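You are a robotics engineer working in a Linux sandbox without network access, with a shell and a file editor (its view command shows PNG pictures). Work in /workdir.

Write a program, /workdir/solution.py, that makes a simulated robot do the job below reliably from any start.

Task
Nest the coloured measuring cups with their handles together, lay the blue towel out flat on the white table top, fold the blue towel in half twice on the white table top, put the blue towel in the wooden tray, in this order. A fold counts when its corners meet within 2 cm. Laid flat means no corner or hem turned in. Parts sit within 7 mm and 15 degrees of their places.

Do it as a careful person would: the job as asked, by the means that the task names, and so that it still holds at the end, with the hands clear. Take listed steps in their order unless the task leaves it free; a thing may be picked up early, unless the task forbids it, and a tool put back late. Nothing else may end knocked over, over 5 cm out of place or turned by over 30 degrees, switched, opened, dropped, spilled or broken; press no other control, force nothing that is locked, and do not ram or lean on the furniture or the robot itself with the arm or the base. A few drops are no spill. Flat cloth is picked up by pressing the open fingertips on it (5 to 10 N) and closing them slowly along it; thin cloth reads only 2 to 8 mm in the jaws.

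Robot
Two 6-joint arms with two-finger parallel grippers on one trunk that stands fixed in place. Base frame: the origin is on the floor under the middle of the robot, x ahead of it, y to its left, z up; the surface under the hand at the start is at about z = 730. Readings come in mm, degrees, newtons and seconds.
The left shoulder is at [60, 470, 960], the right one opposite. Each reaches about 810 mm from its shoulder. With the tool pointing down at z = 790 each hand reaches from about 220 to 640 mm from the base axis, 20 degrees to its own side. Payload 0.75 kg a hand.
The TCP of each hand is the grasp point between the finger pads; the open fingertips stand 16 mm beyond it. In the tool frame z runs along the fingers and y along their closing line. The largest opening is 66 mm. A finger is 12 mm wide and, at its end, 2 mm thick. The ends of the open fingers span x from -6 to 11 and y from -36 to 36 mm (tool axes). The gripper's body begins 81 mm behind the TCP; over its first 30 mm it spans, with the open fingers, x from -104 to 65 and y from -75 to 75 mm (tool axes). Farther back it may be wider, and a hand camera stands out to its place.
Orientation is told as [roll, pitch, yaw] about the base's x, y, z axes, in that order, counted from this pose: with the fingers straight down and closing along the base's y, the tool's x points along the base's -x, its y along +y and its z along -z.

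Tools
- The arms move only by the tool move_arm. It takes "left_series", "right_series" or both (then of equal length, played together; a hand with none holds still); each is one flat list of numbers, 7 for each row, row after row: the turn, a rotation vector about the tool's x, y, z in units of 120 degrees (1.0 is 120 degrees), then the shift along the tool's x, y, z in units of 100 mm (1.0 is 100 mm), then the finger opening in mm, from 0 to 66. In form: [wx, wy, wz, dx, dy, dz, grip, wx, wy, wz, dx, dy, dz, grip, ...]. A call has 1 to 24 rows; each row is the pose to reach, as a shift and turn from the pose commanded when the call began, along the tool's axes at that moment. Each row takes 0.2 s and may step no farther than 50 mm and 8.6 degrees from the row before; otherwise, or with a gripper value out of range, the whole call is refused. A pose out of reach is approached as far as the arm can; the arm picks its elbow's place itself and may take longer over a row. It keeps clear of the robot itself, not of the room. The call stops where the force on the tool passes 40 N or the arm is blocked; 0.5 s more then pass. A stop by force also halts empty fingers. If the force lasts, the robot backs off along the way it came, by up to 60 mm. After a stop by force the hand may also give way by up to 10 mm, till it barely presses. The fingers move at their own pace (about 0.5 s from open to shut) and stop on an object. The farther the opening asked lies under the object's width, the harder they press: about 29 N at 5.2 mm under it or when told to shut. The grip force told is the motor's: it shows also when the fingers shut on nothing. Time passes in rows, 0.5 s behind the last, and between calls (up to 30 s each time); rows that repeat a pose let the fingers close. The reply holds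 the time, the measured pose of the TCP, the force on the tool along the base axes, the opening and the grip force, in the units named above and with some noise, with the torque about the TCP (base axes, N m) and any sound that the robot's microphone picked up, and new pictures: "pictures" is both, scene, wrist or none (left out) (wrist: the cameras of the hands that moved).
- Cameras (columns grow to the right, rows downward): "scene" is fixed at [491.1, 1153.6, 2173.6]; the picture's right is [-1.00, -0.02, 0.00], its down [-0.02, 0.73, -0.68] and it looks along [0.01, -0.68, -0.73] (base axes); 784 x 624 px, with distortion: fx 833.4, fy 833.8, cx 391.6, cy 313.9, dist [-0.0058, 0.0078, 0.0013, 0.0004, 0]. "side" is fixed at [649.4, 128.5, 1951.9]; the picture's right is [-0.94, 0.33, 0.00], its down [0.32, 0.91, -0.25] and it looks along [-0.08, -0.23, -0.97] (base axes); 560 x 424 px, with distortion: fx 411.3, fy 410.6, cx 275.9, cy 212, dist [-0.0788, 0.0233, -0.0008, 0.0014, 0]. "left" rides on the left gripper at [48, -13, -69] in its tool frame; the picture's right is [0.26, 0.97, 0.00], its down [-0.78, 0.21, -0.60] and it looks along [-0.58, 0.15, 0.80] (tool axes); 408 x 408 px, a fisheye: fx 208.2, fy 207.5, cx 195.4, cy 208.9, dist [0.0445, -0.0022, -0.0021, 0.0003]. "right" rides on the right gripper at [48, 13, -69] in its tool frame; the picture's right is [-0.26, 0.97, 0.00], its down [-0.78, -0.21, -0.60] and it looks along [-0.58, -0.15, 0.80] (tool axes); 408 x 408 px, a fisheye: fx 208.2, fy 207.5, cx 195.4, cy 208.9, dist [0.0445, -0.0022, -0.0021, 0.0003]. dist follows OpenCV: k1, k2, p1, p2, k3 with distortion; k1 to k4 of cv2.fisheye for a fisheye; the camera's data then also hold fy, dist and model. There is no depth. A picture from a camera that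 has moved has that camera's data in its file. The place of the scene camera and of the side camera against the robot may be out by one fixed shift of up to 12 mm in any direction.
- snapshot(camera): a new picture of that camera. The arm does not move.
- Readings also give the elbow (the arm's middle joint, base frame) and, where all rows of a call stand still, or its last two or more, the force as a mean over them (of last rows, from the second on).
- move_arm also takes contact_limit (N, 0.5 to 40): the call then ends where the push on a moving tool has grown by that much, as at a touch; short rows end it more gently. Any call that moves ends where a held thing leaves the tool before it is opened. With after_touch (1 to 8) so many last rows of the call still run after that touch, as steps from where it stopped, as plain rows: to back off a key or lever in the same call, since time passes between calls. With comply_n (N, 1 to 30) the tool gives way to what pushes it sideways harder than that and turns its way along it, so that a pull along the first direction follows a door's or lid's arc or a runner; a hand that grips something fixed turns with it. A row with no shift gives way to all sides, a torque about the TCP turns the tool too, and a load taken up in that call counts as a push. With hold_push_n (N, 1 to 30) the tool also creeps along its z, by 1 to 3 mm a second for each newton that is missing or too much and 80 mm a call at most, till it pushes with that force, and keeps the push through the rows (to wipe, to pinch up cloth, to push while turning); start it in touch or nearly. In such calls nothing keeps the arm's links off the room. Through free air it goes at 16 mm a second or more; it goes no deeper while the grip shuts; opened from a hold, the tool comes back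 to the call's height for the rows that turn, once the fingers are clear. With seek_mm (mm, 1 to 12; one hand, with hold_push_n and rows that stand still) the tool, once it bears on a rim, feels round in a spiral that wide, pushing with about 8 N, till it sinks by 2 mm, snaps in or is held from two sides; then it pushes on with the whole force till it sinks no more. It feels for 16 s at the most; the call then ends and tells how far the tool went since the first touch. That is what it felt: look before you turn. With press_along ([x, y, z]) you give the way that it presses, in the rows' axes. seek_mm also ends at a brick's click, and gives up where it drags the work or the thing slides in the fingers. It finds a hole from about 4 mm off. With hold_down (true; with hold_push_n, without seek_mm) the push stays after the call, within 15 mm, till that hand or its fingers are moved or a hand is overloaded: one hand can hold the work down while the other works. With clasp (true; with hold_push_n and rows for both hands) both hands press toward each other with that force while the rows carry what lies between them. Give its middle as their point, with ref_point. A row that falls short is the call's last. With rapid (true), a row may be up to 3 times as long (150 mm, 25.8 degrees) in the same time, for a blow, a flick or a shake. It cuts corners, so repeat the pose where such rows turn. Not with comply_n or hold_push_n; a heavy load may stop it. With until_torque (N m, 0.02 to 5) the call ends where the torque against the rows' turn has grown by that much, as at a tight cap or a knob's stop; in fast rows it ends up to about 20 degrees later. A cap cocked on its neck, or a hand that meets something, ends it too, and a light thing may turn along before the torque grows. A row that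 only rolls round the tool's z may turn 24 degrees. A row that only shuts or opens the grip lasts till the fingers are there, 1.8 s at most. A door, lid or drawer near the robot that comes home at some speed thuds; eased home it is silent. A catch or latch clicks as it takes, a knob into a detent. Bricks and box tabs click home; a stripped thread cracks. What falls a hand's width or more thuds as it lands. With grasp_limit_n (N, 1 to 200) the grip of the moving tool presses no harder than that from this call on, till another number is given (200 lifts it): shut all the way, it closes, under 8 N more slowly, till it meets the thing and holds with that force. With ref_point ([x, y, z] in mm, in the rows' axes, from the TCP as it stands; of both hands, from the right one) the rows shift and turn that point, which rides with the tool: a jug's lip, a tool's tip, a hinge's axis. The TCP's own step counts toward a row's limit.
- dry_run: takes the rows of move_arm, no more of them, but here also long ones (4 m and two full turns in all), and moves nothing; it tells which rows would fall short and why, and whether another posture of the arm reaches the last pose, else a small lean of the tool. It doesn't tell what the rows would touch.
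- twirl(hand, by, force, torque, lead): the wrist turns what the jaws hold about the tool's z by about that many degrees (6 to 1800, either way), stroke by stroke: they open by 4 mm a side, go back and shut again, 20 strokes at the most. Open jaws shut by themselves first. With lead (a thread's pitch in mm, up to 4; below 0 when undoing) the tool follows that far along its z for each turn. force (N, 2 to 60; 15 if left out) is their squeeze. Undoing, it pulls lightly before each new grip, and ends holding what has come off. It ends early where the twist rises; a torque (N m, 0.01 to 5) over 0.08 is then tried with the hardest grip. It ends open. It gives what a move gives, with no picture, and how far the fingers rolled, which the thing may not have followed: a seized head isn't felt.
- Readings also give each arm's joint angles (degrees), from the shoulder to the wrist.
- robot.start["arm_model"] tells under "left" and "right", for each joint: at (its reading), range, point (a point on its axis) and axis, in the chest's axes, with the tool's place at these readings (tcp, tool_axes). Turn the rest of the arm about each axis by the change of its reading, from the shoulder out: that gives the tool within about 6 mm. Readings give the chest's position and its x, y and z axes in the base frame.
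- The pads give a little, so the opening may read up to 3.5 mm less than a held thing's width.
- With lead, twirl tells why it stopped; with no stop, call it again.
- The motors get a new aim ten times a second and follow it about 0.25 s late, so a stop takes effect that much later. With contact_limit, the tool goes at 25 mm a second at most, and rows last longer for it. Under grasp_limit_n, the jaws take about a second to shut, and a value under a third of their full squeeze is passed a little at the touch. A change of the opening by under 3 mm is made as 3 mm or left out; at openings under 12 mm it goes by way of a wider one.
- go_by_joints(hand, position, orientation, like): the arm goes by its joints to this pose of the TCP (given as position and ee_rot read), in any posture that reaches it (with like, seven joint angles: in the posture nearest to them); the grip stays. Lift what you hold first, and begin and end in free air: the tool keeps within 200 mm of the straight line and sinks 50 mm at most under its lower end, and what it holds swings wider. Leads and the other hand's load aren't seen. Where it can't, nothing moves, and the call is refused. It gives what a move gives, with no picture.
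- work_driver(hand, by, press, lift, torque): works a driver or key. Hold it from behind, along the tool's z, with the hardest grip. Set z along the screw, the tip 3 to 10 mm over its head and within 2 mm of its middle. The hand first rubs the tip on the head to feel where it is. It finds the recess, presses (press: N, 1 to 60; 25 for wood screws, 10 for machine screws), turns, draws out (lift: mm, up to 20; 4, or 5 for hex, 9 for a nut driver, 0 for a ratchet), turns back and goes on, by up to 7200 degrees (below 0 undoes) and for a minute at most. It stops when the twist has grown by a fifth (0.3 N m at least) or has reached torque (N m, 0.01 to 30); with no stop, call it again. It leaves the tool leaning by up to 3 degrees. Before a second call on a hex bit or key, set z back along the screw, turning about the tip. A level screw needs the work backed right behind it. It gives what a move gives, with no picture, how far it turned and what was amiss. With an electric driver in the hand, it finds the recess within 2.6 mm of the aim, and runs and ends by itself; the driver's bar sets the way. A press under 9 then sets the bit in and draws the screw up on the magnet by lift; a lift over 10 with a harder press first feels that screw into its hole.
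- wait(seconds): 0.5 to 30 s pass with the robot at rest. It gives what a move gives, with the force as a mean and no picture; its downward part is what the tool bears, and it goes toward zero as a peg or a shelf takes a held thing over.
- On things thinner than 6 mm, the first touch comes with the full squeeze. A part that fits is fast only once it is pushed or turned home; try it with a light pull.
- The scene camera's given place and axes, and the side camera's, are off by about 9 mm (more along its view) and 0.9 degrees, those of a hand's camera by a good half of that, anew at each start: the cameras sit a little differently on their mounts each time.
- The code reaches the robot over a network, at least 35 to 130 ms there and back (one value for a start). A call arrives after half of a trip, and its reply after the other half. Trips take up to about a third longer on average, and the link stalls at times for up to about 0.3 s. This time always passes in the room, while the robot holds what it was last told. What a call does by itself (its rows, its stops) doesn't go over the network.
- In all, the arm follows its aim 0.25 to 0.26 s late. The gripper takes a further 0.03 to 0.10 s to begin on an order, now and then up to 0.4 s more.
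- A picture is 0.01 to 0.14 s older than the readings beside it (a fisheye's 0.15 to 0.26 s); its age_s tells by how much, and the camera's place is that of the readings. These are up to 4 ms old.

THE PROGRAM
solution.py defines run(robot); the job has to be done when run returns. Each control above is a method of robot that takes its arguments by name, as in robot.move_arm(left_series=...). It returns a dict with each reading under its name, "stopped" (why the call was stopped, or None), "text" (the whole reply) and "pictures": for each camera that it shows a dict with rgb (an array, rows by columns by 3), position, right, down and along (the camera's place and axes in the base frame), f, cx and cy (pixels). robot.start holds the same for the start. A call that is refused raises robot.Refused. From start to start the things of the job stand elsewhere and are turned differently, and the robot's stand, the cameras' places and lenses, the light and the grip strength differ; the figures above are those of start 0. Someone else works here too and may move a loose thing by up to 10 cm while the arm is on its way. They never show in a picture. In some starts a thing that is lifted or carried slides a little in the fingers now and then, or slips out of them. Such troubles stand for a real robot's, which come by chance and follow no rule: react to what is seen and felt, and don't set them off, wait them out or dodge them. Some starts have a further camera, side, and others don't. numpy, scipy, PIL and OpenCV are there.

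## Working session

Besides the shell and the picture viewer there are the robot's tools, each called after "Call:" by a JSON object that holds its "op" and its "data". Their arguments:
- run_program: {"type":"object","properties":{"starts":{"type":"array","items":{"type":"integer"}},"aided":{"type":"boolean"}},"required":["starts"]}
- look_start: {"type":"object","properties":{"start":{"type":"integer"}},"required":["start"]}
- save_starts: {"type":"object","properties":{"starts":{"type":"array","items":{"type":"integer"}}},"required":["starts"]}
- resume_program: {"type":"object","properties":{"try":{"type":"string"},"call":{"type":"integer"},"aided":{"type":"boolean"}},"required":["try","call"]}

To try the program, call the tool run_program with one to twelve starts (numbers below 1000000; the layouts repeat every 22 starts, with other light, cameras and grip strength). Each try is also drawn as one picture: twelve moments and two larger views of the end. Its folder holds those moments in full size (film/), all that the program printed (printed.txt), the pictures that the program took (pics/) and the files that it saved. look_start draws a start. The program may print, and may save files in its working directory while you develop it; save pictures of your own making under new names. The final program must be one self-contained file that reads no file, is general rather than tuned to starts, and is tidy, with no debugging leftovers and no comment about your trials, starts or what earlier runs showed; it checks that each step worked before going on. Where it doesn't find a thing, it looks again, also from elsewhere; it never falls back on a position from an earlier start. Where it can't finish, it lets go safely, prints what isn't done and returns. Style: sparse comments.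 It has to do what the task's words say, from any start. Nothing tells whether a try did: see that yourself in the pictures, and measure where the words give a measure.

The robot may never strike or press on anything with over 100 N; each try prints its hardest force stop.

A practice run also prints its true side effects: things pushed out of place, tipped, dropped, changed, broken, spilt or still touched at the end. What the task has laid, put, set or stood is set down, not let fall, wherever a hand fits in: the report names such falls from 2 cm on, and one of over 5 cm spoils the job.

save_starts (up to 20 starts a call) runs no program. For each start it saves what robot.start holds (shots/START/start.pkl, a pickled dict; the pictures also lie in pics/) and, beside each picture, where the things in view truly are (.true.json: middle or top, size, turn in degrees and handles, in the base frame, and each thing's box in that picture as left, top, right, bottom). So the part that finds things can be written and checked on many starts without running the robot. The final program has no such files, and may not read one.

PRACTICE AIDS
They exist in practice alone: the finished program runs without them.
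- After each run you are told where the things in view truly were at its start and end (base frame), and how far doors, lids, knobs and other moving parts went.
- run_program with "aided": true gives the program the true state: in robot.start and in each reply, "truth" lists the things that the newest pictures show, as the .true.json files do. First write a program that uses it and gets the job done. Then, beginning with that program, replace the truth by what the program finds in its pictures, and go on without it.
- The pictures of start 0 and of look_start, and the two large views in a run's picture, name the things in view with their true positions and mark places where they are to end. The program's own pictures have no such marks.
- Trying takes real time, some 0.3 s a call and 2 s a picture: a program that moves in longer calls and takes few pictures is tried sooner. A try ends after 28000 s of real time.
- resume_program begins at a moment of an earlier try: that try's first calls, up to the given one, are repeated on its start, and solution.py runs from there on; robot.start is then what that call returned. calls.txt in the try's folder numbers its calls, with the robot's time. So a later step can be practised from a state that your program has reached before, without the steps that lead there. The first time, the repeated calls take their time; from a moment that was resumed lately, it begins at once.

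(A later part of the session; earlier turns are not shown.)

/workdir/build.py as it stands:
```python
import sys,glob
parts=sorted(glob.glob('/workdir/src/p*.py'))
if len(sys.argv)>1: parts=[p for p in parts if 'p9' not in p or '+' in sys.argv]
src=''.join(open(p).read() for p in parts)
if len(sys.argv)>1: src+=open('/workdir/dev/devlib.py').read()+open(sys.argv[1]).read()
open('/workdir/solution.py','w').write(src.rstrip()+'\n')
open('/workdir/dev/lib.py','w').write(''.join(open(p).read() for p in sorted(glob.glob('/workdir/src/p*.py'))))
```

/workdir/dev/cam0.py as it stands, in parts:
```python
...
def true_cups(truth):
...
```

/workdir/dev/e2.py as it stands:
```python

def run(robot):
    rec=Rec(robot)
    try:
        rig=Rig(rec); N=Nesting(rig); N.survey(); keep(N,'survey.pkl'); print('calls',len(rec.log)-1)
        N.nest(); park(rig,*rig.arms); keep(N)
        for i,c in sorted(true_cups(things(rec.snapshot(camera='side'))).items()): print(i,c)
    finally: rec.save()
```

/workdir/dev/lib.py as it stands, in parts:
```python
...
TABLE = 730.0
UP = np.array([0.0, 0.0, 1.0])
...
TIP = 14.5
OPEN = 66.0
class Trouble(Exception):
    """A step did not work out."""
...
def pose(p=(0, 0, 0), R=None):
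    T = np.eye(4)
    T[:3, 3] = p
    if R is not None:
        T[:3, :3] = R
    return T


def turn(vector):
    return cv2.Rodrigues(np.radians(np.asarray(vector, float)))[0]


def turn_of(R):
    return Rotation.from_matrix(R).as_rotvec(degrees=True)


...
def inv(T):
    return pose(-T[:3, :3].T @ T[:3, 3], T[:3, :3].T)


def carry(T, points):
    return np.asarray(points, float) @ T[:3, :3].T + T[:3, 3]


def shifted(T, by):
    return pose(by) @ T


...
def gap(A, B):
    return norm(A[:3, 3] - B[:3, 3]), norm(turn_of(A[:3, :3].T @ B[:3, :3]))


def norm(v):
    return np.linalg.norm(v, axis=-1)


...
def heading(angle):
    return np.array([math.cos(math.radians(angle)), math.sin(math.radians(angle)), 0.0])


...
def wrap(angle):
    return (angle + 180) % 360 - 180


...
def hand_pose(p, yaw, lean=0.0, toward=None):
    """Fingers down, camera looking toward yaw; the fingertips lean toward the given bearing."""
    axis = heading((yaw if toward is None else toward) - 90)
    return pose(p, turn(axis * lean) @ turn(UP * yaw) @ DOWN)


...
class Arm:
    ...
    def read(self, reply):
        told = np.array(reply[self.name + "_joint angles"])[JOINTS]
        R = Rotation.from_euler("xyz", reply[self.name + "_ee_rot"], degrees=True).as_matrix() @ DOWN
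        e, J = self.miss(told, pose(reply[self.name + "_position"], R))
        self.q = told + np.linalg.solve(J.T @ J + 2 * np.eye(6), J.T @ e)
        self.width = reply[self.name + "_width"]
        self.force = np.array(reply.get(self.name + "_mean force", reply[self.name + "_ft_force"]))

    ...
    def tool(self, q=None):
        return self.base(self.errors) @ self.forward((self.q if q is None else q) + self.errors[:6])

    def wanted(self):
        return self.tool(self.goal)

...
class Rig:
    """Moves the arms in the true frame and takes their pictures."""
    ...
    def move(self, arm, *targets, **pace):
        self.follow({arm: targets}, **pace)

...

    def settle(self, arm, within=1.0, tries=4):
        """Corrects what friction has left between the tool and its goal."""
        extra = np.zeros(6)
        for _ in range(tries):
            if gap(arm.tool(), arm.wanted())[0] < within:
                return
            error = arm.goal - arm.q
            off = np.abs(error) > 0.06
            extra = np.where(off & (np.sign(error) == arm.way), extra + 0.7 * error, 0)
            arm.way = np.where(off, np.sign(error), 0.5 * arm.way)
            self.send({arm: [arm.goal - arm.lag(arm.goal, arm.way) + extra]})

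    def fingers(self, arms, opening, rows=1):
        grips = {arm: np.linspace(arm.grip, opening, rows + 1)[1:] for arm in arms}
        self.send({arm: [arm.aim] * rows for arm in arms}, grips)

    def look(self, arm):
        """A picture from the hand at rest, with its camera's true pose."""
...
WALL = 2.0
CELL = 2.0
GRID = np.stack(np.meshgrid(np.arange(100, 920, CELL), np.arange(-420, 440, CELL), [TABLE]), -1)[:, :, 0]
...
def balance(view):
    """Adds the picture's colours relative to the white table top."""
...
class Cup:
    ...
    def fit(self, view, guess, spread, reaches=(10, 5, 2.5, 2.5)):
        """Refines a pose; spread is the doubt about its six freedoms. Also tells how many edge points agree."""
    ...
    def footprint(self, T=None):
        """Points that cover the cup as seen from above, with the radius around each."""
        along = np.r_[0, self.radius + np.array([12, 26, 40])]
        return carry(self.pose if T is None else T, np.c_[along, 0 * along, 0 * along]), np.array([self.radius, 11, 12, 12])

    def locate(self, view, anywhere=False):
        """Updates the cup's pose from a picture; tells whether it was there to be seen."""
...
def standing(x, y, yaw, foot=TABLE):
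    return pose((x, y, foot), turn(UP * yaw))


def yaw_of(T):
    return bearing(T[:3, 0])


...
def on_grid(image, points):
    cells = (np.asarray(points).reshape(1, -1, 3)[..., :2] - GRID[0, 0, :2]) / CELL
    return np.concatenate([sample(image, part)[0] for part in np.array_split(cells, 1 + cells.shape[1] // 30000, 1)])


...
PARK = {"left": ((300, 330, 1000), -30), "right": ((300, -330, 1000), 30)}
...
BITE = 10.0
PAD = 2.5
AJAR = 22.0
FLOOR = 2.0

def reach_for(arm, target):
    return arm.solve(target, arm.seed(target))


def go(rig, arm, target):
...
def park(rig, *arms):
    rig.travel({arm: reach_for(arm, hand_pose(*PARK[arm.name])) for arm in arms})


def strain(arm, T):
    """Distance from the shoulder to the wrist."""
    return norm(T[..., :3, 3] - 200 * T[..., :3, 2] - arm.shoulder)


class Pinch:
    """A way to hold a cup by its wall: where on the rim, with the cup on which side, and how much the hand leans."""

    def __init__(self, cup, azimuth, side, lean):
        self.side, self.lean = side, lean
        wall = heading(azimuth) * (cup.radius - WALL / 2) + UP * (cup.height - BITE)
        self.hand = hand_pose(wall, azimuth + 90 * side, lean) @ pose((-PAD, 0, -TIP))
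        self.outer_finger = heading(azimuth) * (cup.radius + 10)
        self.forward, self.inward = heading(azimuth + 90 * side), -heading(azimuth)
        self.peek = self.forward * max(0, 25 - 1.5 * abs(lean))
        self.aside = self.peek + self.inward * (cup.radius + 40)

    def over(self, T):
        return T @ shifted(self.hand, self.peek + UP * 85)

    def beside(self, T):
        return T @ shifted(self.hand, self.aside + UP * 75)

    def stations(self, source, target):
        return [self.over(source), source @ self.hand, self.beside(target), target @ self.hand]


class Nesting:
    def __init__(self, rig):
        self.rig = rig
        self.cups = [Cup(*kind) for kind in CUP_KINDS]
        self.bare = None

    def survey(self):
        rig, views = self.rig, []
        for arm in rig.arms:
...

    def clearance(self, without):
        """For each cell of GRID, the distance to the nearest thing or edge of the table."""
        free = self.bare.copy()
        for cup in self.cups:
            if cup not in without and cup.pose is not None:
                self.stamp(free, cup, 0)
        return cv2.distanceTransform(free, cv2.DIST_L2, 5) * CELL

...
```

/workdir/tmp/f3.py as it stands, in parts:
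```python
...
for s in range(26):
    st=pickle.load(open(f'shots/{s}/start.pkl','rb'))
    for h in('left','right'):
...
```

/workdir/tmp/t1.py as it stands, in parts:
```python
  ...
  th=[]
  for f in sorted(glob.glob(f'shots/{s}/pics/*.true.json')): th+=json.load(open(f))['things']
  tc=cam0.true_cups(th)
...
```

```bash
cd /workdir && python3 - <<'E'
s=open('src/p2_arm.py').read()
a=s.index('    def settle('); b=s.index('    def fingers(')
s=s[:a]+'''    def lower(self, arm, target, heights, step=4.0):
        """Descends to these heights over target, each stage making up for the sideways error of the last."""
        offset = np.zeros(3)
        for height in heights:
            self.move(arm, shifted(target, UP * height + offset), step=step)
            offset[:2] -= (0.7 * (arm.tool() - target)[:2, 3]).clip(-2, 2)

'''+s[b:]
open('src/p2_arm.py','w').write(s)
s=open('src/p4_cups.py').read()
s=s.replace('FLOOR = 2.0','FLOOR = 4.0')
a=s.index('class Pinch'); b=s.index('class Nesting')
s=s[:a]+'''class Pinch:
    """A way to hold a cup by its wall: where on the rim, with the cup on which side, and how much the hand leans."""

    def __init__(self, cup, azimuth, side, lean):
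        self.lean = lean
        self.handle_hidden = abs(side * (azimuth - 180) + 70)
        wall = heading(azimuth) * (cup.radius - WALL / 2) + UP * (cup.height - BITE)
        self.hand = hand_pose(wall, azimuth + 90 * side, lean) @ pose((-PAD, 0, -TIP))
        self.outer_finger = heading(azimuth) * (cup.radius + 10)
        back, inward = -heading(azimuth + 90 * side), -heading(azimuth)
        self.peek = back * 5 + inward * cup.radius / 2 + UP * 100
        self.aside = back * 15 + inward * (cup.radius + 42) + UP * 80

    def over(self, T):
        return T @ shifted(self.hand, self.peek)

    def beside(self, T):
        return T @ shifted(self.hand, self.aside)


'''+s[b:]
a=s.index('    def clearance(')
s=s[:a]+'''    def room_around(self, points, without):
        """Distance of the points from all cups but the given ones, and from the place kept for the nest."""
        taken = [cup.footprint() for cup in self.cups if cup not in without and cup.pose is not None]
        if self.site is not None and self.cups[0] not in without:
            taken.append(self.cups[0].footprint(self.site))
        centres, radii = map(np.concatenate, zip(*taken))
        return (norm((np.asarray(points)[..., None, :] - centres)[..., :2]) - radii).min(-1)

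    def plan(self, arm, cup, source, target, nesting):
        """The easiest pinch with which the arm can take the cup from source to target, and its cost."""
        pinches, stations = self.pinches[cup]
        stations = np.concatenate([source @ stations[:, :2], target @ stations[:, 2:]], 1)
        strains = strain(arm, stations).max(1)
        fingers = np.array([pinch.outer_finger for pinch in pinches])
        room = self.room_around(carry(source, fingers), [cup])
        if not nesting:
            room = np.minimum(room, self.room_around(carry(target, fingers), [cup]))
        costs = np.array([(abs(pinch.lean) + 0.07 * pinch.handle_hidden) * (1 if nesting else 0.3) for pinch in pinches])
        costs += 0.2 * (strains - 555).clip(0) + (25 - room).clip(0) + 0.002 * strains
        for k in [k for k in costs.argsort() if strains[k] < 587 and room[k] > 10][:25]:
            qs = [reach_for(arm, T) for T in stations[k]]
            if all(q is not None and arm.room(q) > 2 and q[4] > 12 for q in qs):
                return costs[k], arm, pinches[k]
        return math.inf, arm, None

    def best_plan(self, cup, source, target, nesting):
        return min((self.plan(arm, cup, source, target, nesting) for arm in self.rig.arms), key=lambda plan: plan[0])

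    def seat(self, cup):
        """Where the cup belongs in the next larger one."""
        outer = self.cups[self.cups.index(cup) - 1]
        twist = wrap(yaw_of(self.cups[0].pose) - yaw_of(outer.pose))
        return outer.pose @ pose(UP * FLOOR, turn(UP * twist))

    def way_station(self, cup, goal, nesting):
        """A free place for the cup from which it is easy to take on to goal, and the cost of going by it."""
        free = cv2.distanceTransform(self.bare, cv2.DIST_L2, 5) * CELL
        spots = GRID[::7, ::7][free[::7, ::7] > cup.radius + 10]
        spots = spots[self.room_around(spots, [cup]) > cup.radius + 12]
        reaches = np.array([norm((spots - arm.shoulder)[:, :2]) for arm in self.rig.arms])
        far = norm((cup.pose[:3, 3] - self.rig.left.shoulder)[:2]) > 700
        order = reaches[0].clip(500) + far * reaches[1].clip(620) + 0.05 * norm(spots - cup.pose[:3, 3])
        best = math.inf, None
        for count, spot in enumerate(spots[order.argsort()[:60]]):
            for yaw in range(0, 360, 45):
                T = standing(*spot[:2], yaw)
                points, radii = cup.footprint(T)
                if (self.room_around(points, [cup]) - radii).min() > 12 and on_grid(free, points).min() > 6:
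                    cost = self.best_plan(cup, cup.pose, T, False)[0]
                    if cost < best[0]:
                        cost += self.best_plan(cup, T, goal, nesting)[0]
                        best = (cost, T) if cost < best[0] else best
            if best[0] < 12 + count:
                break
        return best

    def choose_site(self):
        """A place for the nest by the table's left edge, out of the towel's way. Returns the cups standing there."""
        red, left = self.cups[0], self.rig.left
        free = cv2.distanceTransform(self.bare, cv2.DIST_L2, 5) * CELL
        spots = GRID[::5, ::5][free[::5, ::5] > red.radius + 12]
        spots = spots[np.abs(norm((spots - left.shoulder)[:, :2]) - 400) < 125]
        options = []
        for spot in spots[spots[:, 1] > spots[:, 1].max() - 70]:
            for yaw in range(0, 181, 30):
                points, radii = red.footprint(standing(*spot[:2], yaw))
                others = [cup for cup in self.cups[1:] if cup.pose is not None]
                blocking = [cup for cup in others if (norm((points[:, None] - cup.footprint()[0])[..., :2])
                                                      - radii[:, None] - cup.footprint()[1]).min() < 12]
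                options.append((45 * len(blocking) - spot[1], standing(*spot[:2], yaw), blocking))
        for _, site, blocking in sorted(options, key=lambda option: option[0]):
            parked = [(cup, cup.pose) for cup in blocking]
            for cup in blocking:
                cup.pose = None
            cost = self.plan(left, red, red.pose, site, False)[0]
            for cup, T in parked:
                cup.pose = T
            if cost < math.inf:
                self.site = site
                return blocking
        return []

    def see(self, arm):
        return balance(self.rig.look(arm))

    def pick(self, arm, cup, pinch):
        """Takes the cup by its wall and lifts it."""
        rig = self.rig
        arm.grip = AJAR
        grasp = cup.pose @ pinch.hand
        rig.move(arm, shifted(grasp, UP * 45), shifted(grasp, UP * 25))
        rig.lower(arm, grasp, [14, -0.5], step=7)
        rig.fingers([arm], 0, 3)
        rig.move(arm, shifted(grasp, UP * 15), shifted(grasp, UP * 75), step=20)

    def in_hand(self, arm, cup, view, held):
        T, agree = cup.fit(view, arm.tool() @ held, [2, 2, 2, 2, 2, 4], (16, 8, 4, 2.5, 2.5))
        d = inv(arm.tool()) @ T
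        print('  held', agree, d[:3, 3] - held[:3, 3], turn_of(d[:3, :3] @ held[:3, :3].T), arm.width)
        if agree < 12:
            raise Trouble(f"the {cup.name} cup is not in the hand")
        return inv(arm.tool()) @ T

    def put(self, arm, cup, pinch, target=None):
        """Sets the held cup down at target, or into the next larger cup."""
        rig, nest = self.rig, target is None
        outer = self.cups[self.cups.index(cup) - 1]
        go(rig, arm, pinch.beside(self.seat(cup) if nest else target))
        view = self.see(arm)
        held = self.in_hand(arm, cup, view, inv(pinch.hand))
        if nest:
            before = outer.pose
            ok = self.cups[0].locate(view), outer.locate(view)
            print('  outer', ok, outer.pose[:3, 3] - before[:3, 3], round(yaw_of(outer.pose)))
            target = self.seat(cup)
        hand = target @ inv(held)
        if nest:
            rim = outer.height - FLOOR
            rig.move(arm, shifted(hand, UP * (rim + 30)), shifted(hand, UP * (rim + 18)), step=20)
            rig.lower(arm, hand, [rim + 8, rim + 5, rim + 2, rim - 10])
            print('  in', arm.tool()[:3, 3] - hand[:3, 3] - UP * (rim - 10), arm.force)
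            rig.move(arm, shifted(arm.wanted(), UP * (BITE - 2 - rim + 10)), step=6)
            print('  down', arm.tool()[:3, 3] - hand[:3, 3] - UP * (BITE - 2), arm.force)
        else:
            rig.move(arm, shifted(hand, UP * 70), shifted(hand, UP * 20), step=20)
            rig.lower(arm, hand, [8, 0.5])
        rig.fingers([arm], 14)
        cup.pose, cup.nested, cup.foot = target, nest, outer.foot + FLOOR if nest else TABLE
        rig.move(arm, shifted(arm.wanted(), UP * 25), step=10)
        arm.grip = OPEN
        rig.move(arm, pinch.over(target))
        ok = cup.locate(self.see(arm))
        print('  placed', ok, cup.pose[:3, 3] - target[:3, 3], round(wrap(yaw_of(cup.pose) - yaw_of(target)), 1))

    def transfer(self, cup, target=None):
        goal = self.seat(cup) if target is None else target
        _, arm, pinch = self.best_plan(cup, cup.pose, goal, target is None)
        others = [other for other in self.rig.arms if other is not arm]
        if gap(others[0].wanted(), hand_pose(*PARK[others[0].name]))[0] > 5:
            park(self.rig, *others)
        arm.grip = OPEN
        go(self.rig, arm, pinch.over(cup.pose))
        before = cup.pose
        ok = cup.locate(self.see(arm))
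        print(cup.name, arm.name, pinch.lean, pinch.handle_hidden, ok, cup.pose[:3, 3] - before[:3, 3], 'to', goal[:2, 3])
        self.pick(arm, cup, pinch)
        self.put(arm, cup, pinch, target)

    def nest(self):
        red = self.cups[0]
        for cup in self.choose_site():
            self.transfer(cup, self.way_station(cup, self.site, True)[1])
        self.transfer(red, self.site)
        self.site = None
        for cup in self.cups[1:]:
            direct = self.best_plan(cup, cup.pose, self.seat(cup), True)[0]
            if direct > 18:
                cost, station = self.way_station(cup, self.seat(cup), True)
                if cost < direct + 3:
                    self.transfer(cup, station)
            self.transfer(cup)

'''
s=s.replace('''        self.bare = None
''','''        self.bare = self.site = None
        self.pinches = {}
        for cup in self.cups:
            pinches = [Pinch(cup, azimuth, side, lean) for azimuth in range(60, 301, 15) for side in (-1, 1)
                       for lean in (0, 12, -12, 22, 30, 37, 43)]
            still = np.eye(4)
            self.pinches[cup] = pinches, np.array([[p.over(still), p.hand, p.beside(still), p.hand] for p in pinches])
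''')
open('src/p4_cups.py','w').write(s)
E
python3 build.py dev/e2.py; cat > tmp/t4.py <<'E'
import sys,time,pickle,glob,json; sys.path.insert(0,'dev')
from lib import *
import cam0
np.set_printoptions(precision=0,suppress=True,linewidth=200)
class R: pass
for s in range(22):
  rb=R(); rb.start=pickle.load(open(f'shots/{s}/start.pkl','rb')); rig=Rig(rb); N=Nesting(rig)
  th=[]
  for f in sorted(glob.glob(f'shots/{s}/pics/*.true.json')): th+=json.load(open(f))['things']
  tc=cam0.true_cups(th); tb=[o for o in th if 'table' in o['name']][0]; tw=[o for o in th if 'towel' in o['name']][0]
  for i,c in enumerate(N.cups): c.pose=standing(*tc[i])
  N.bare=np.uint8((GRID[...,0]>tb['top'][0]-340)&(GRID[...,1]<tb['top'][1]+490))
  P=((np.array(tw['corners'])[:,:2]-GRID[0,0,:2])/CELL).astype(np.int32); cv2.fillPoly(N.bare,[P],0); cv2.polylines(N.bare,[P],True,0,20)
  out=[]; t=time.time()
  def transfer(cup,target=None):
    goal=N.seat(cup) if target is None else target
    c,a,p=N.best_plan(cup,cup.pose,goal,target is None)
    out.append('%s %s%s%s'%(cup.name[:2],a.name[0].upper(),p.lean if p else 'NONE','' if target is None else '>(%d,%d)'%tuple(goal[:2,3]))); cup.pose=goal
  N.transfer=transfer
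  try: N.nest()
  except Exception as e: out.append(repr(e))
  print(s,int(tb['top'][1]+490),' | '.join(out),round(time.time()-t))
E
python3 tmp/t4.py
```

```text
0 300 re L30>(450,220) | or R43>(478,98) | or L0 | ye L0 | gr L0 | te L0 | pi L30>(408,112) | pi L0 | pu L12 1
1 350 re L0>(440,230) | or R30>(310,56) | or L0 | ye L0 | gr L0 | te L0 | pi L0 | pu L0 1
2 350 re L0>(480,270) | or L37>(450,140) | or L0 | ye L0 | gr L0 | te L30>(450,168) | te L0 | pi L0 | pu L0 1
3 300 ye L0>(506,238) | re L-12>(330,220) | or R43>(310,14) | or L0 | ye L0 | gr L0 | te L43>(492,224) | te L0 | pi R-12>(338,56) | pi L0 | pu R0>(310,42) | pu L0 1
4 350 re L-12>(470,230) | or L37>(324,84) | or L0 | ye L0 | gr L0 | te L0 | pi L0 | pu L0 1
5 300 re L22>(500,220) | or R43>(310,70) | or L0 | ye L0 | gr L0 | te L22>(436,140) | te L0 | pi R30>(394,98) | pi L0 | pu L0 1
6 350 re L0>(410,270) | or R43>(464,84) | or L0 | ye L0 | gr L0 | te L0 | pi L0 | pu L0 1
7 350 re L0>(470,270) | or R22>(268,-42) | or L0 | ye L0 | gr L0 | te L30>(436,168) | te L0 | pi L0 | pu L0 1
8 350 ye L0>(408,210) | re L0>(280,270) | or R30>(352,70) | or L0 | ye L0 | gr L0 | te L0 | pi L0 | pu L0 1
9 350 re L0>(450,250) | or L30>(310,70) | or L0 | ye L0 | gr L0 | te L0 | pi L0 | pu L0 1
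10 300 re L0>(440,220) | or R30>(408,42) | or L0 | ye L0 | gr L0 | te L0 | pi L12 | pu L0 0
11 350 ye L0>(464,182) | re L-12>(390,270) | or R43>(282,70) | or L0 | ye L0 | gr L0 | te L37>(464,182) | te L0 | pi L0 | pu L0 1
12 350 re L-12>(420,270) | or R22>(268,14) | or L0 | ye L0 | gr L0 | te L22>(450,168) | te L0 | pi L12 | pu L0 1
13 250 re L30>(490,170) | or R43>(366,56) | or L0 | ye L0 | gr L12 | te L30>(380,182) | te L0 | pi R22>(352,70) | pi L0 | pu L0 1
14 350 ye L0>(450,252) | re L22>(280,270) | or R43>(464,84) | or L0 | ye L0 | gr L0 | te L0 | pi L30>(408,112) | pi L0 | pu L0 1
15 350 ye L0>(436,224) | re L22>(280,270) | or L37>(268,56) | or L0 | ye L0 | gr L0 | te L0 | pi L0 | pu L12 1
16 300 re L-12>(380,220) | or R-12>(254,28) | or L0 | ye L0 | gr L0 | te L0 | pi L0 | pu L0 0
17 300 ye L22>(310,-98) | re L-12>(330,220) | or R43>(492,112) | or L0 | ye L22>(464,154) | ye L0 | gr L0 | te L0 | pi R30>(394,98) | pi L0 | pu L0 2
18 300 ye L0>(436,154) | re L22>(330,220) | or R43>(394,-112) | or L30 | ye L0 | gr L0 | te L0 | pi L22>(394,98) | pi L0 | pu R0>(310,42) | pu L0 3
19 300 re L0>(500,220) | or R30>(310,42) | or L0 | ye L0 | gr L0 | te L22>(436,140) | te L0 | pi R0>(310,42) | pi L0 | pu L0 1
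20 300 re L37>(500,220) | or R30>(324,0) | or L0 | ye L0 | gr L0 | te L22>(394,252) | te L0 | pi R12>(338,56) | pi L0 | pu L0 1
21 350 re L0>(480,270) | or R37>(408,70) | or L0 | ye L0 | gr L0 | te L37>(436,168) | te L0 | pi L0 | pu L0 1
```

```bash
cd /workdir && ls -la . src dev tmp | head -100 && wc -l src/*.py && cat build.py
```

```text
.:
total 84
drwxr-xr-x  9 agent agent  4096 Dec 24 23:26 .
drwxr-xr-x 22 root  root   4096 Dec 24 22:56 ..
-rw-r--r--  1 agent agent   444 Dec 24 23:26 build.py
drwxr-xr-x  2 agent agent  4096 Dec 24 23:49 dev
drwxr-xr-x  2 agent agent  4096 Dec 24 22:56 pics
drwxr-xr-x 20 agent agent  4096 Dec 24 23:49 runs
drwxr-xr-x 28 agent agent  4096 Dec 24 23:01 shots
-rw-r--r--  1 agent agent 43589 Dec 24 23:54 solution.py
drwxr-xr-x  2 agent agent  4096 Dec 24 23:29 src
drwxr-xr-x  3 agent agent  4096 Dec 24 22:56 start0
drwxr-xr-x  2 agent agent  4096 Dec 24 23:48 tmp

dev:
total 100
drwxr-xr-x 2 agent agent  4096 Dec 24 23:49 .
drwxr-xr-x 9 agent agent  4096 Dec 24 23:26 ..
-rw-r--r-- 1 agent agent  1762 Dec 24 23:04 base0.py
-rw-r--r-- 1 agent agent  2023 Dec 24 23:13 cam0.py
-rw-r--r-- 1 agent agent  5144 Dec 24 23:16 cup0.py
-rw-r--r-- 1 agent agent  1452 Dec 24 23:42 devlib.py
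-rw-r--r-- 1 agent agent  1601 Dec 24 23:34 e1.py
-rw-r--r-- 1 agent agent   312 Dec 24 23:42 e2.py
-rw-r--r-- 1 agent agent  1733 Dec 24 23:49 e3.py
-rw-r--r-- 1 agent agent  4154 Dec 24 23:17 exp_base.py
-rw-r--r-- 1 agent agent  1296 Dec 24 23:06 kin0.py
-rw-r--r-- 1 agent agent 41825 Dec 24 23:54 lib.py
-rw-r--r-- 1 agent agent   892 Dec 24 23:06 mont.py

src:
total 56
drwxr-xr-x 2 agent agent  4096 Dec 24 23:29 .
drwxr-xr-x 9 agent agent  4096 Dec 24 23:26 ..
-rw-r--r-- 1 agent agent  4370 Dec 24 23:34 p1_geom.py
-rw-r--r-- 1 agent agent  9861 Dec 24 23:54 p2_arm.py
-rw-r--r-- 1 agent agent 15406 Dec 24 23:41 p3_sight.py
-rw-r--r-- 1 agent agent 12188 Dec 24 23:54 p4_cups.py

tmp:
total 1350308
drwxr-xr-x 2 agent agent      4096 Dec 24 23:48 .
drwxr-xr-x 9 agent agent      4096 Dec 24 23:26 ..
-rw-r--r-- 1 agent agent       535 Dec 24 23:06 an1.py
-rw-r--r-- 1 agent agent       774 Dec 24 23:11 an2.py
-rw-r--r-- 1 agent agent      1172 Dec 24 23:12 an3.py
-rw-r--r-- 1 agent agent 847852278 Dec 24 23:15 cal.pkl
-rw-r--r-- 1 agent agent      1261 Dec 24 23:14 cal1.py
-rw-r--r-- 1 agent agent 509829406 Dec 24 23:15 cal2.pkl
-rw-r--r-- 1 agent agent      2523 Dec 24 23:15 cal2.py
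-rw-r--r-- 1 agent agent      2237 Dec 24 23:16 cal3.py
-rw-r--r-- 1 agent agent      2068 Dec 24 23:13 col.py
-rw-r--r-- 1 agent agent       666 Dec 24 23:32 f2.py
-rw-r--r-- 1 agent agent      1521 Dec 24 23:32 f3.py
-rw-r--r-- 1 agent agent      1061 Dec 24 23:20 fing.py
-rw-r--r-- 1 agent agent       862 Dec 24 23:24 fr.py
-rw-r--r-- 1 agent agent   4038131 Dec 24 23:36 g1.pkl
-rw-r--r-- 1 agent agent      1707 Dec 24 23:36 g1.py
-rw-r--r-- 1 agent agent      1416 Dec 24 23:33 g2.py
-rw-r--r-- 1 agent agent      1411 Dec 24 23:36 g3.py
-rw-r--r-- 1 agent agent   2371768 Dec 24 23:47 m.png
-rw-r--r-- 1 agent agent   2842528 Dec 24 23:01 ov0.png
-rw-r--r-- 1 agent agent   2760946 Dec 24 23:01 ov1.png
-rw-r--r-- 1 agent agent   2606961 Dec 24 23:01 ov2.png
-rw-r--r-- 1 agent agent   2629158 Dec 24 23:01 ov3.png
-rw-r--r-- 1 agent agent       783 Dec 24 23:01 overview.py
-rw-r--r-- 1 agent agent       583 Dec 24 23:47 snaps.py
-rw-r--r-- 1 agent agent      1114 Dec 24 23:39 t1.py
-rw-r--r-- 1 agent agent       693 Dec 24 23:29 t2.py
-rw-r--r-- 1 agent agent       579 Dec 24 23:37 t3.py
-rw-r--r-- 1 agent agent      1246 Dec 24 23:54 t4.py
-rw-r--r-- 1 agent agent      1252 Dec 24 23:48 t5.py
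-rw-r--r-- 1 agent agent   1412905 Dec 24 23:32 z.png
-rw-r--r-- 1 agent agent   1600087 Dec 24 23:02 z2.png
-rw-r--r-- 1 agent agent   4642657 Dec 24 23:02 z3.png
-rw-r--r-- 1 agent agent      1029 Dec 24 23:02 zoom.py
  150 src/p1_geom.py
  213 src/p2_arm.py
  307 src/p3_sight.py
  252 src/p4_cups.py
  922 total
import sys,glob
parts=sorted(glob.glob('/workdir/src/p*.py'))
if len(sys.argv)>1: parts=[p for p in parts if 'p9' not in p or '+' in sys.argv]
src=''.join(open(p).read() for p in parts)
if len(sys.argv)>1: src+=open('/workdir/dev/devlib.py').read()+open(sys.argv[1]).read()
open('/workdir/solution.py','w').write(src.rstrip()+'\n')
open('/workdir/dev/lib.py','w').write(''.join(open(p).read() for p in sorted(glob.glob('/workdir/src/p*.py'))))
```

```bash
cd /workdir && cat src/p1_geom.py src/p2_arm.py
```

```text
"""Nest the measuring cups, spread the towel, fold it twice and put it in the tray.

Lengths are in mm, angles in degrees, poses are 4x4 matrices in the base frame.
"""
import math

import cv2
import numpy as np
from scipy.ndimage import binary_fill_holes
from scipy.spatial.transform import Rotation

TABLE = 730.0
UP = np.array([0.0, 0.0, 1.0])
DOWN = np.diag([-1.0, 1.0, -1.0])
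TIP = 14.5
OPEN = 66.0


class Trouble(Exception):
    """A step did not work out."""


# ---------------------------------------------------------------- geometry

def pose(p=(0, 0, 0), R=None):
    T = np.eye(4)
    T[:3, 3] = p
    if R is not None:
        T[:3, :3] = R
    return T


def turn(vector):
    return cv2.Rodrigues(np.radians(np.asarray(vector, float)))[0]


def turn_of(R):
    return Rotation.from_matrix(R).as_rotvec(degrees=True)


def nudge(x):
    return pose(x[:3], turn(x[3:]))


def inv(T):
    return pose(-T[:3, :3].T @ T[:3, 3], T[:3, :3].T)


def carry(T, points):
    return np.asarray(points, float) @ T[:3, :3].T + T[:3, 3]


def shifted(T, by):
    return pose(by) @ T


def blend(A, B, s):
    R = A[:3, :3] @ turn(s * turn_of(A[:3, :3].T @ B[:3, :3]))
    return pose(A[:3, 3] + s * (B[:3, 3] - A[:3, 3]), R)


def gap(A, B):
    return norm(A[:3, 3] - B[:3, 3]), norm(turn_of(A[:3, :3].T @ B[:3, :3]))


def norm(v):
    return np.linalg.norm(v, axis=-1)


def unit(v):
    v = np.asarray(v, float)
    return v / (norm(v)[..., None] + 1e-12)


def heading(angle):
    return np.array([math.cos(math.radians(angle)), math.sin(math.radians(angle)), 0.0])


def bearing(v):
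    return math.degrees(math.atan2(v[1], v[0]))


def wrap(angle):
    return (angle + 180) % 360 - 180


def at(xy, z):
    return np.array([xy[0], xy[1], z], float)


def hand_pose(p, yaw, lean=0.0, toward=None):
    """Fingers down, camera looking toward yaw; the fingertips lean toward the given bearing."""
    axis = heading((yaw if toward is None else toward) - 90)
    return pose(p, turn(axis * lean) @ turn(UP * yaw) @ DOWN)


def sample(image, uv):
    uv = np.asarray(uv, np.float32)
    return cv2.remap(image, uv[..., 0], uv[..., 1], cv2.INTER_LINEAR)


class View:
    """A picture with its lens and the pose of its camera."""

    def __init__(self, picture):
        self.rgb = np.asarray(picture["rgb"])
        axes = np.array([picture["right"], picture["down"], picture["along"]], float).T
        self.pose = pose(picture["position"], Rotation.from_matrix(axes).as_matrix())
        self.focal = np.array([picture["f"], picture.get("fy", picture["f"])])
        self.centre = np.array([picture["cx"], picture["cy"]])
        self.dist = np.array(picture.get("dist", [0] * 5), float)
        self.fisheye = picture.get("model") == "fisheye"

    def pixels(self, X):
        """Pixels of points given in the camera's frame."""
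        k = self.dist
        if self.fisheye:
            r = np.hypot(X[..., 0], X[..., 1]) + 1e-9
            t = np.minimum(np.arctan2(r, X[..., 2]), 1.6)
            t2 = t * t
            xy = X[..., :2] * (t * (1 + t2 * (k[0] + t2 * (k[1] + t2 * (k[2] + t2 * k[3])))) / r)[..., None]
        else:
            z = np.maximum(X[..., 2], 1e-3)
            x, y = X[..., 0] / z, X[..., 1] / z
            r2 = np.minimum(x * x + y * y, 1.5)
            g = 1 + r2 * (k[0] + r2 * (k[1] + r2 * k[4]))
            xy = np.stack([x * g + 2 * k[2] * x * y + k[3] * (r2 + 2 * x * x),
                           y * g + 2 * k[3] * x * y + k[2] * (r2 + 2 * y * y)], -1)
        return xy * self.focal + self.centre

    def project(self, points):
        return self.pixels(carry(inv(self.pose), points))

    def rays(self, uv):
        xy = (np.asarray(uv, float).reshape(-1, 2) - self.centre) / self.focal
        if self.fisheye:
            k, seen = self.dist, norm(xy) + 1e-9
            t = seen
            for _ in range(8):
                t = seen / (1 + t**2 * (k[0] + t**2 * (k[1] + t**2 * (k[2] + t**2 * k[3]))))
            d = np.c_[xy * (np.sin(t) / seen)[:, None], np.cos(t)]
        else:
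            xy = cv2.undistortPoints(xy[:, None], np.eye(3), self.dist)[:, 0]
            d = unit(np.c_[xy, np.ones(len(xy))])
        return d @ self.pose[:3, :3].T

    def on_plane(self, uv, z):
        d, eye = self.rays(uv), self.pose[:3, 3]
        return eye + d * ((z - eye[2]) / np.minimum(d[:, 2], -1e-3))[:, None]


# ---------------------------------------------------------------- arms

JOINTS = [0, 1, 3, 4, 5, 6]
STIFFNESS = np.array([3700.0, 3700.0, 4500.0, 2000.0, 2000.0, 1000.0])  # N mm per degree


class Arm:
    """Kinematics of one arm. errors holds those of its joint readings, camera mount and base, six each."""

    def __init__(self, name, start):
        model, chest = start["arm_model"][name], np.array(start["chest position"], float).round()
        self.name = name
        self.zero = np.array(model["at"])[JOINTS]
        self.points = np.array(model["point"])[JOINTS] + chest
        self.axes = unit(np.array(model["axis"])[JOINTS])
        self.limits = np.array(model["range"])[JOINTS]
        self.home = pose(model["tcp"] + chest, Rotation.from_matrix(np.array(model["tool_axes"]).T).as_matrix())
        self.shoulder = self.points[1]
        self.errors = np.zeros(18)
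        self.blur = 0.0
        self.read(start)
        self.mount = inv(self.forward(self.q)) @ View(start["pictures"][name]).pose
        self.goal = self.q.copy()
        self.aim = None
        self.way = np.zeros(6)
        self.grip = OPEN

    def forward(self, q, jacobian=False):
        R, t, axes, points = np.eye(3), np.zeros(3), [], []
        for axis, point, angle in zip(self.axes, self.points, q - self.zero):
            axes.append(R @ axis)
            points.append(R @ point + t)
            R = R @ turn(axis * angle)
            t = points[-1] - R @ point
        T = pose(t, R) @ self.home
        if not jacobian:
            return T
        axes = np.array(axes)
        return T, np.vstack([np.radians(np.cross(axes, T[:3, 3] - points).T), axes.T])

    def miss(self, q, target):
        T, J = self.forward(q, True)
        return np.r_[target[:3, 3] - T[:3, 3], turn_of(target[:3, :3] @ T[:3, :3].T)], J

    def solve(self, target, q=None):
        """Joint readings at which the tool truly has this pose; None if out of reach."""
        q = (self.goal if q is None else q) + self.errors[:6]
        target = inv(self.base(self.errors)) @ target
        for _ in range(40):
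            e, J = self.miss(q, target)
            if np.abs(e).max() < 0.01:
                q = q - self.errors[:6]
                return q if self.room(q) > 0 else None
            step = np.linalg.solve(J.T @ J + 1e-3 * np.eye(6), J.T @ e)
            q = q + step * min(1, 15 / np.abs(step).max())
        return None

    def seed(self, target):
        """Joint angles near those of a usual posture for this pose."""
        azimuth = bearing(target[:3, 3] - self.shoulder)
        roll = wrap(bearing(-target[:3, 0]) - azimuth)
        side = np.sign(self.axes[0, 2])
        return np.array([side * azimuth, 30, 80, 0, 70, -side * roll])

    def room(self, q):
        """Least distance to a joint's limit or to the stretched elbow."""
        spare = np.minimum(q - self.limits[:, 0], self.limits[:, 1] - q) - 1
        return min(spare.min(), q[2] + self.errors[2] - 24)

    def read(self, reply):
        told = np.array(reply[self.name + "_joint angles"])[JOINTS]
        R = Rotation.from_euler("xyz", reply[self.name + "_ee_rot"], degrees=True).as_matrix() @ DOWN
        e, J = self.miss(told, pose(reply[self.name + "_position"], R))
        self.q = told + np.linalg.solve(J.T @ J + 2 * np.eye(6), J.T @ e)
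        self.width = reply[self.name + "_width"]
        self.force = np.array(reply.get(self.name + "_mean force", reply[self.name + "_ft_force"]))

    def base(self, errors):
        return pose(self.shoulder) @ nudge(errors[12:]) @ pose(-self.shoulder)

    def tool(self, q=None):
        return self.base(self.errors) @ self.forward((self.q if q is None else q) + self.errors[:6])

    def wanted(self):
        return self.tool(self.goal)

    def camera(self, q, errors=None):
        errors = self.errors if errors is None else errors
        return self.base(errors) @ self.forward(q + errors[:6]) @ self.mount @ nudge(errors[6:12])

    def lag(self, q, way):
        """How far each joint stays off its aim when it moves the given way (-1 to 1)."""
        T = self.forward(q)
        reach = norm((T[:3, 3] - 200 * T[:3, 2] - self.shoulder)[:2])
        rising = np.array([-0.15, 0.35, -0.1, -0.13, -0.25, -0.2])
        falling = np.array([0.15, 0.0052 * reach, 0.85, 0.13, 0.25, 0.2])
        return (rising + falling) / 2 + way * (rising - falling) / 2

    def aims(self, goals, push=0.0):
        """Joint aims that make the soft joints follow these goals, pressing down with push newtons."""
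        aims = []
        for q in goals:
            step = q - self.goal
            self.way = np.where(np.abs(step) > 0.02, np.sign(step), self.way)
            self.goal = q
            torque = -push * np.degrees(self.forward(q, True)[1][2])
            aims.append(q - self.lag(q, self.way) + torque / STIFFNESS)
        return aims


class Rig:
    """Moves the arms in the true frame and takes their pictures."""

    def __init__(self, robot):
        self.robot = robot
        self.left, self.right = self.arms = [Arm(name, robot.start) for name in ("left", "right")]
        self.stopped = None

    def note(self, reply):
        for arm in self.arms:
            arm.read(reply)
        self.stopped = reply["stopped"]

    def jump(self, arm, q):
        """Goes by the joints, through free air; the arm's aim is known exactly afterwards."""
        aim = arm.aims([q])[0]
        T = arm.forward(aim)
        angles = Rotation.from_matrix(T[:3, :3] @ DOWN).as_euler("xyz", degrees=True)
        self.note(self.robot.go_by_joints(hand=arm.name, position=T[:3, 3].tolist(), orientation=angles.tolist(),
                                          like=np.insert(aim, 2, 0).tolist()))
        arm.aim = aim
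        self.check_stop([arm])

    def check_stop(self, arms):
        if self.stopped:
            for arm in arms:
                arm.goal, arm.way = arm.q.copy(), np.zeros(6)
                arm.aim = arm.q - arm.lag(arm.q, arm.way)
            raise Trouble(f"move stopped: {self.stopped}")

    def send(self, aims, grips=None):
        """Plays joint aims, given per arm as lists of equal length, with an opening for each."""
        arms, rows = list(aims), []
        last = {arm: arm.aim for arm in arms}
        for k in range(len(aims[arms[0]])):
            steps = [gap(arm.forward(last[arm]), arm.forward(aims[arm][k])) for arm in arms]
            parts = max(1, *(math.ceil(max(d / 46, a / 8)) for d, a in steps))
            for s in np.arange(1, parts + 1) / parts:
                rows.append({arm: (last[arm] + s * (aims[arm][k] - last[arm]),
                                   grips[arm][k] if grips and arm in grips else arm.grip) for arm in arms})
            last = {arm: aims[arm][k] for arm in arms}
        for first in range(0, len(rows), 24):
            series = {}
            for arm in arms:
                origin, numbers = inv(arm.forward(arm.aim)), []
                for row in rows[first:first + 24]:
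                    arm.aim, arm.grip = row[arm]
                    T = origin @ arm.forward(arm.aim)
                    numbers += [*turn_of(T[:3, :3]) / 120, *T[:3, 3] / 100, arm.grip]
                series[arm.name + "_series"] = [float(x) for x in numbers]
            self.note(self.robot.move_arm(**series))
            self.check_stop(arms)

    def follow(self, paths, step=35.0, swing=7.0):
        """Takes each arm along straight lines through its list of poses, all arms in step."""
        goals = {arm: [arm.goal] for arm in paths}
        last = {arm: arm.wanted() for arm in paths}
        for targets in zip(*paths.values()):
            targets = dict(zip(paths, targets))
            gaps = [gap(last[arm], T) for arm, T in targets.items()]
            count = max(1, *(math.ceil(max(d / step, a / swing)) for d, a in gaps))
            for arm, T in targets.items():
                for s in np.arange(1, count + 1) / count:
                    q = arm.solve(blend(last[arm], T, s), goals[arm][-1])
                    if q is None:
                        raise Trouble(f"the {arm.name} hand cannot reach {T[:3, 3].round()}")
                    goals[arm].append(q)
            last = targets
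        self.send({arm: arm.aims(qs[1:]) for arm, qs in goals.items()})

    def move(self, arm, *targets, **pace):
        self.follow({arm: targets}, **pace)

    def travel(self, goals):
        """Takes each arm to its joint angles along a straight line in joint space."""
        count = 1
        for arm, q in goals.items():
            poses = [arm.forward(arm.goal + s * (q - arm.goal)) for s in np.linspace(0, 1, 9)]
            d, a = np.max([gap(A, B) for A, B in zip(poses, poses[1:])], 0) * 8
            count = max(count, math.ceil(d / 42), math.ceil(a / 7.5))
        shares = np.arange(1, count + 1) / count
        self.send({arm: arm.aims([arm.goal + s * (q - arm.goal) for s in shares]) for arm, q in goals.items()})

    def lower(self, arm, target, heights, step=4.0):
        """Descends to these heights over target, each stage making up for the sideways error of the last."""
        offset = np.zeros(3)
        for height in heights:
            self.move(arm, shifted(target, UP * height + offset), step=step)
            offset[:2] -= (0.7 * (arm.tool() - target)[:2, 3]).clip(-2, 2)

    def fingers(self, arms, opening, rows=1):
        grips = {arm: np.linspace(arm.grip, opening, rows + 1)[1:] for arm in arms}
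        self.send({arm: [arm.aim] * rows for arm in arms}, grips)

    def look(self, arm):
        """A picture from the hand at rest, with its camera's true pose."""
        self.note(self.robot.wait(seconds=0.5))
        view = View(self.robot.snapshot(camera=arm.name)["pictures"][arm.name])
        view.arm, view.q = arm, arm.q.copy()
        view.pose = arm.camera(view.q)
        return view
```

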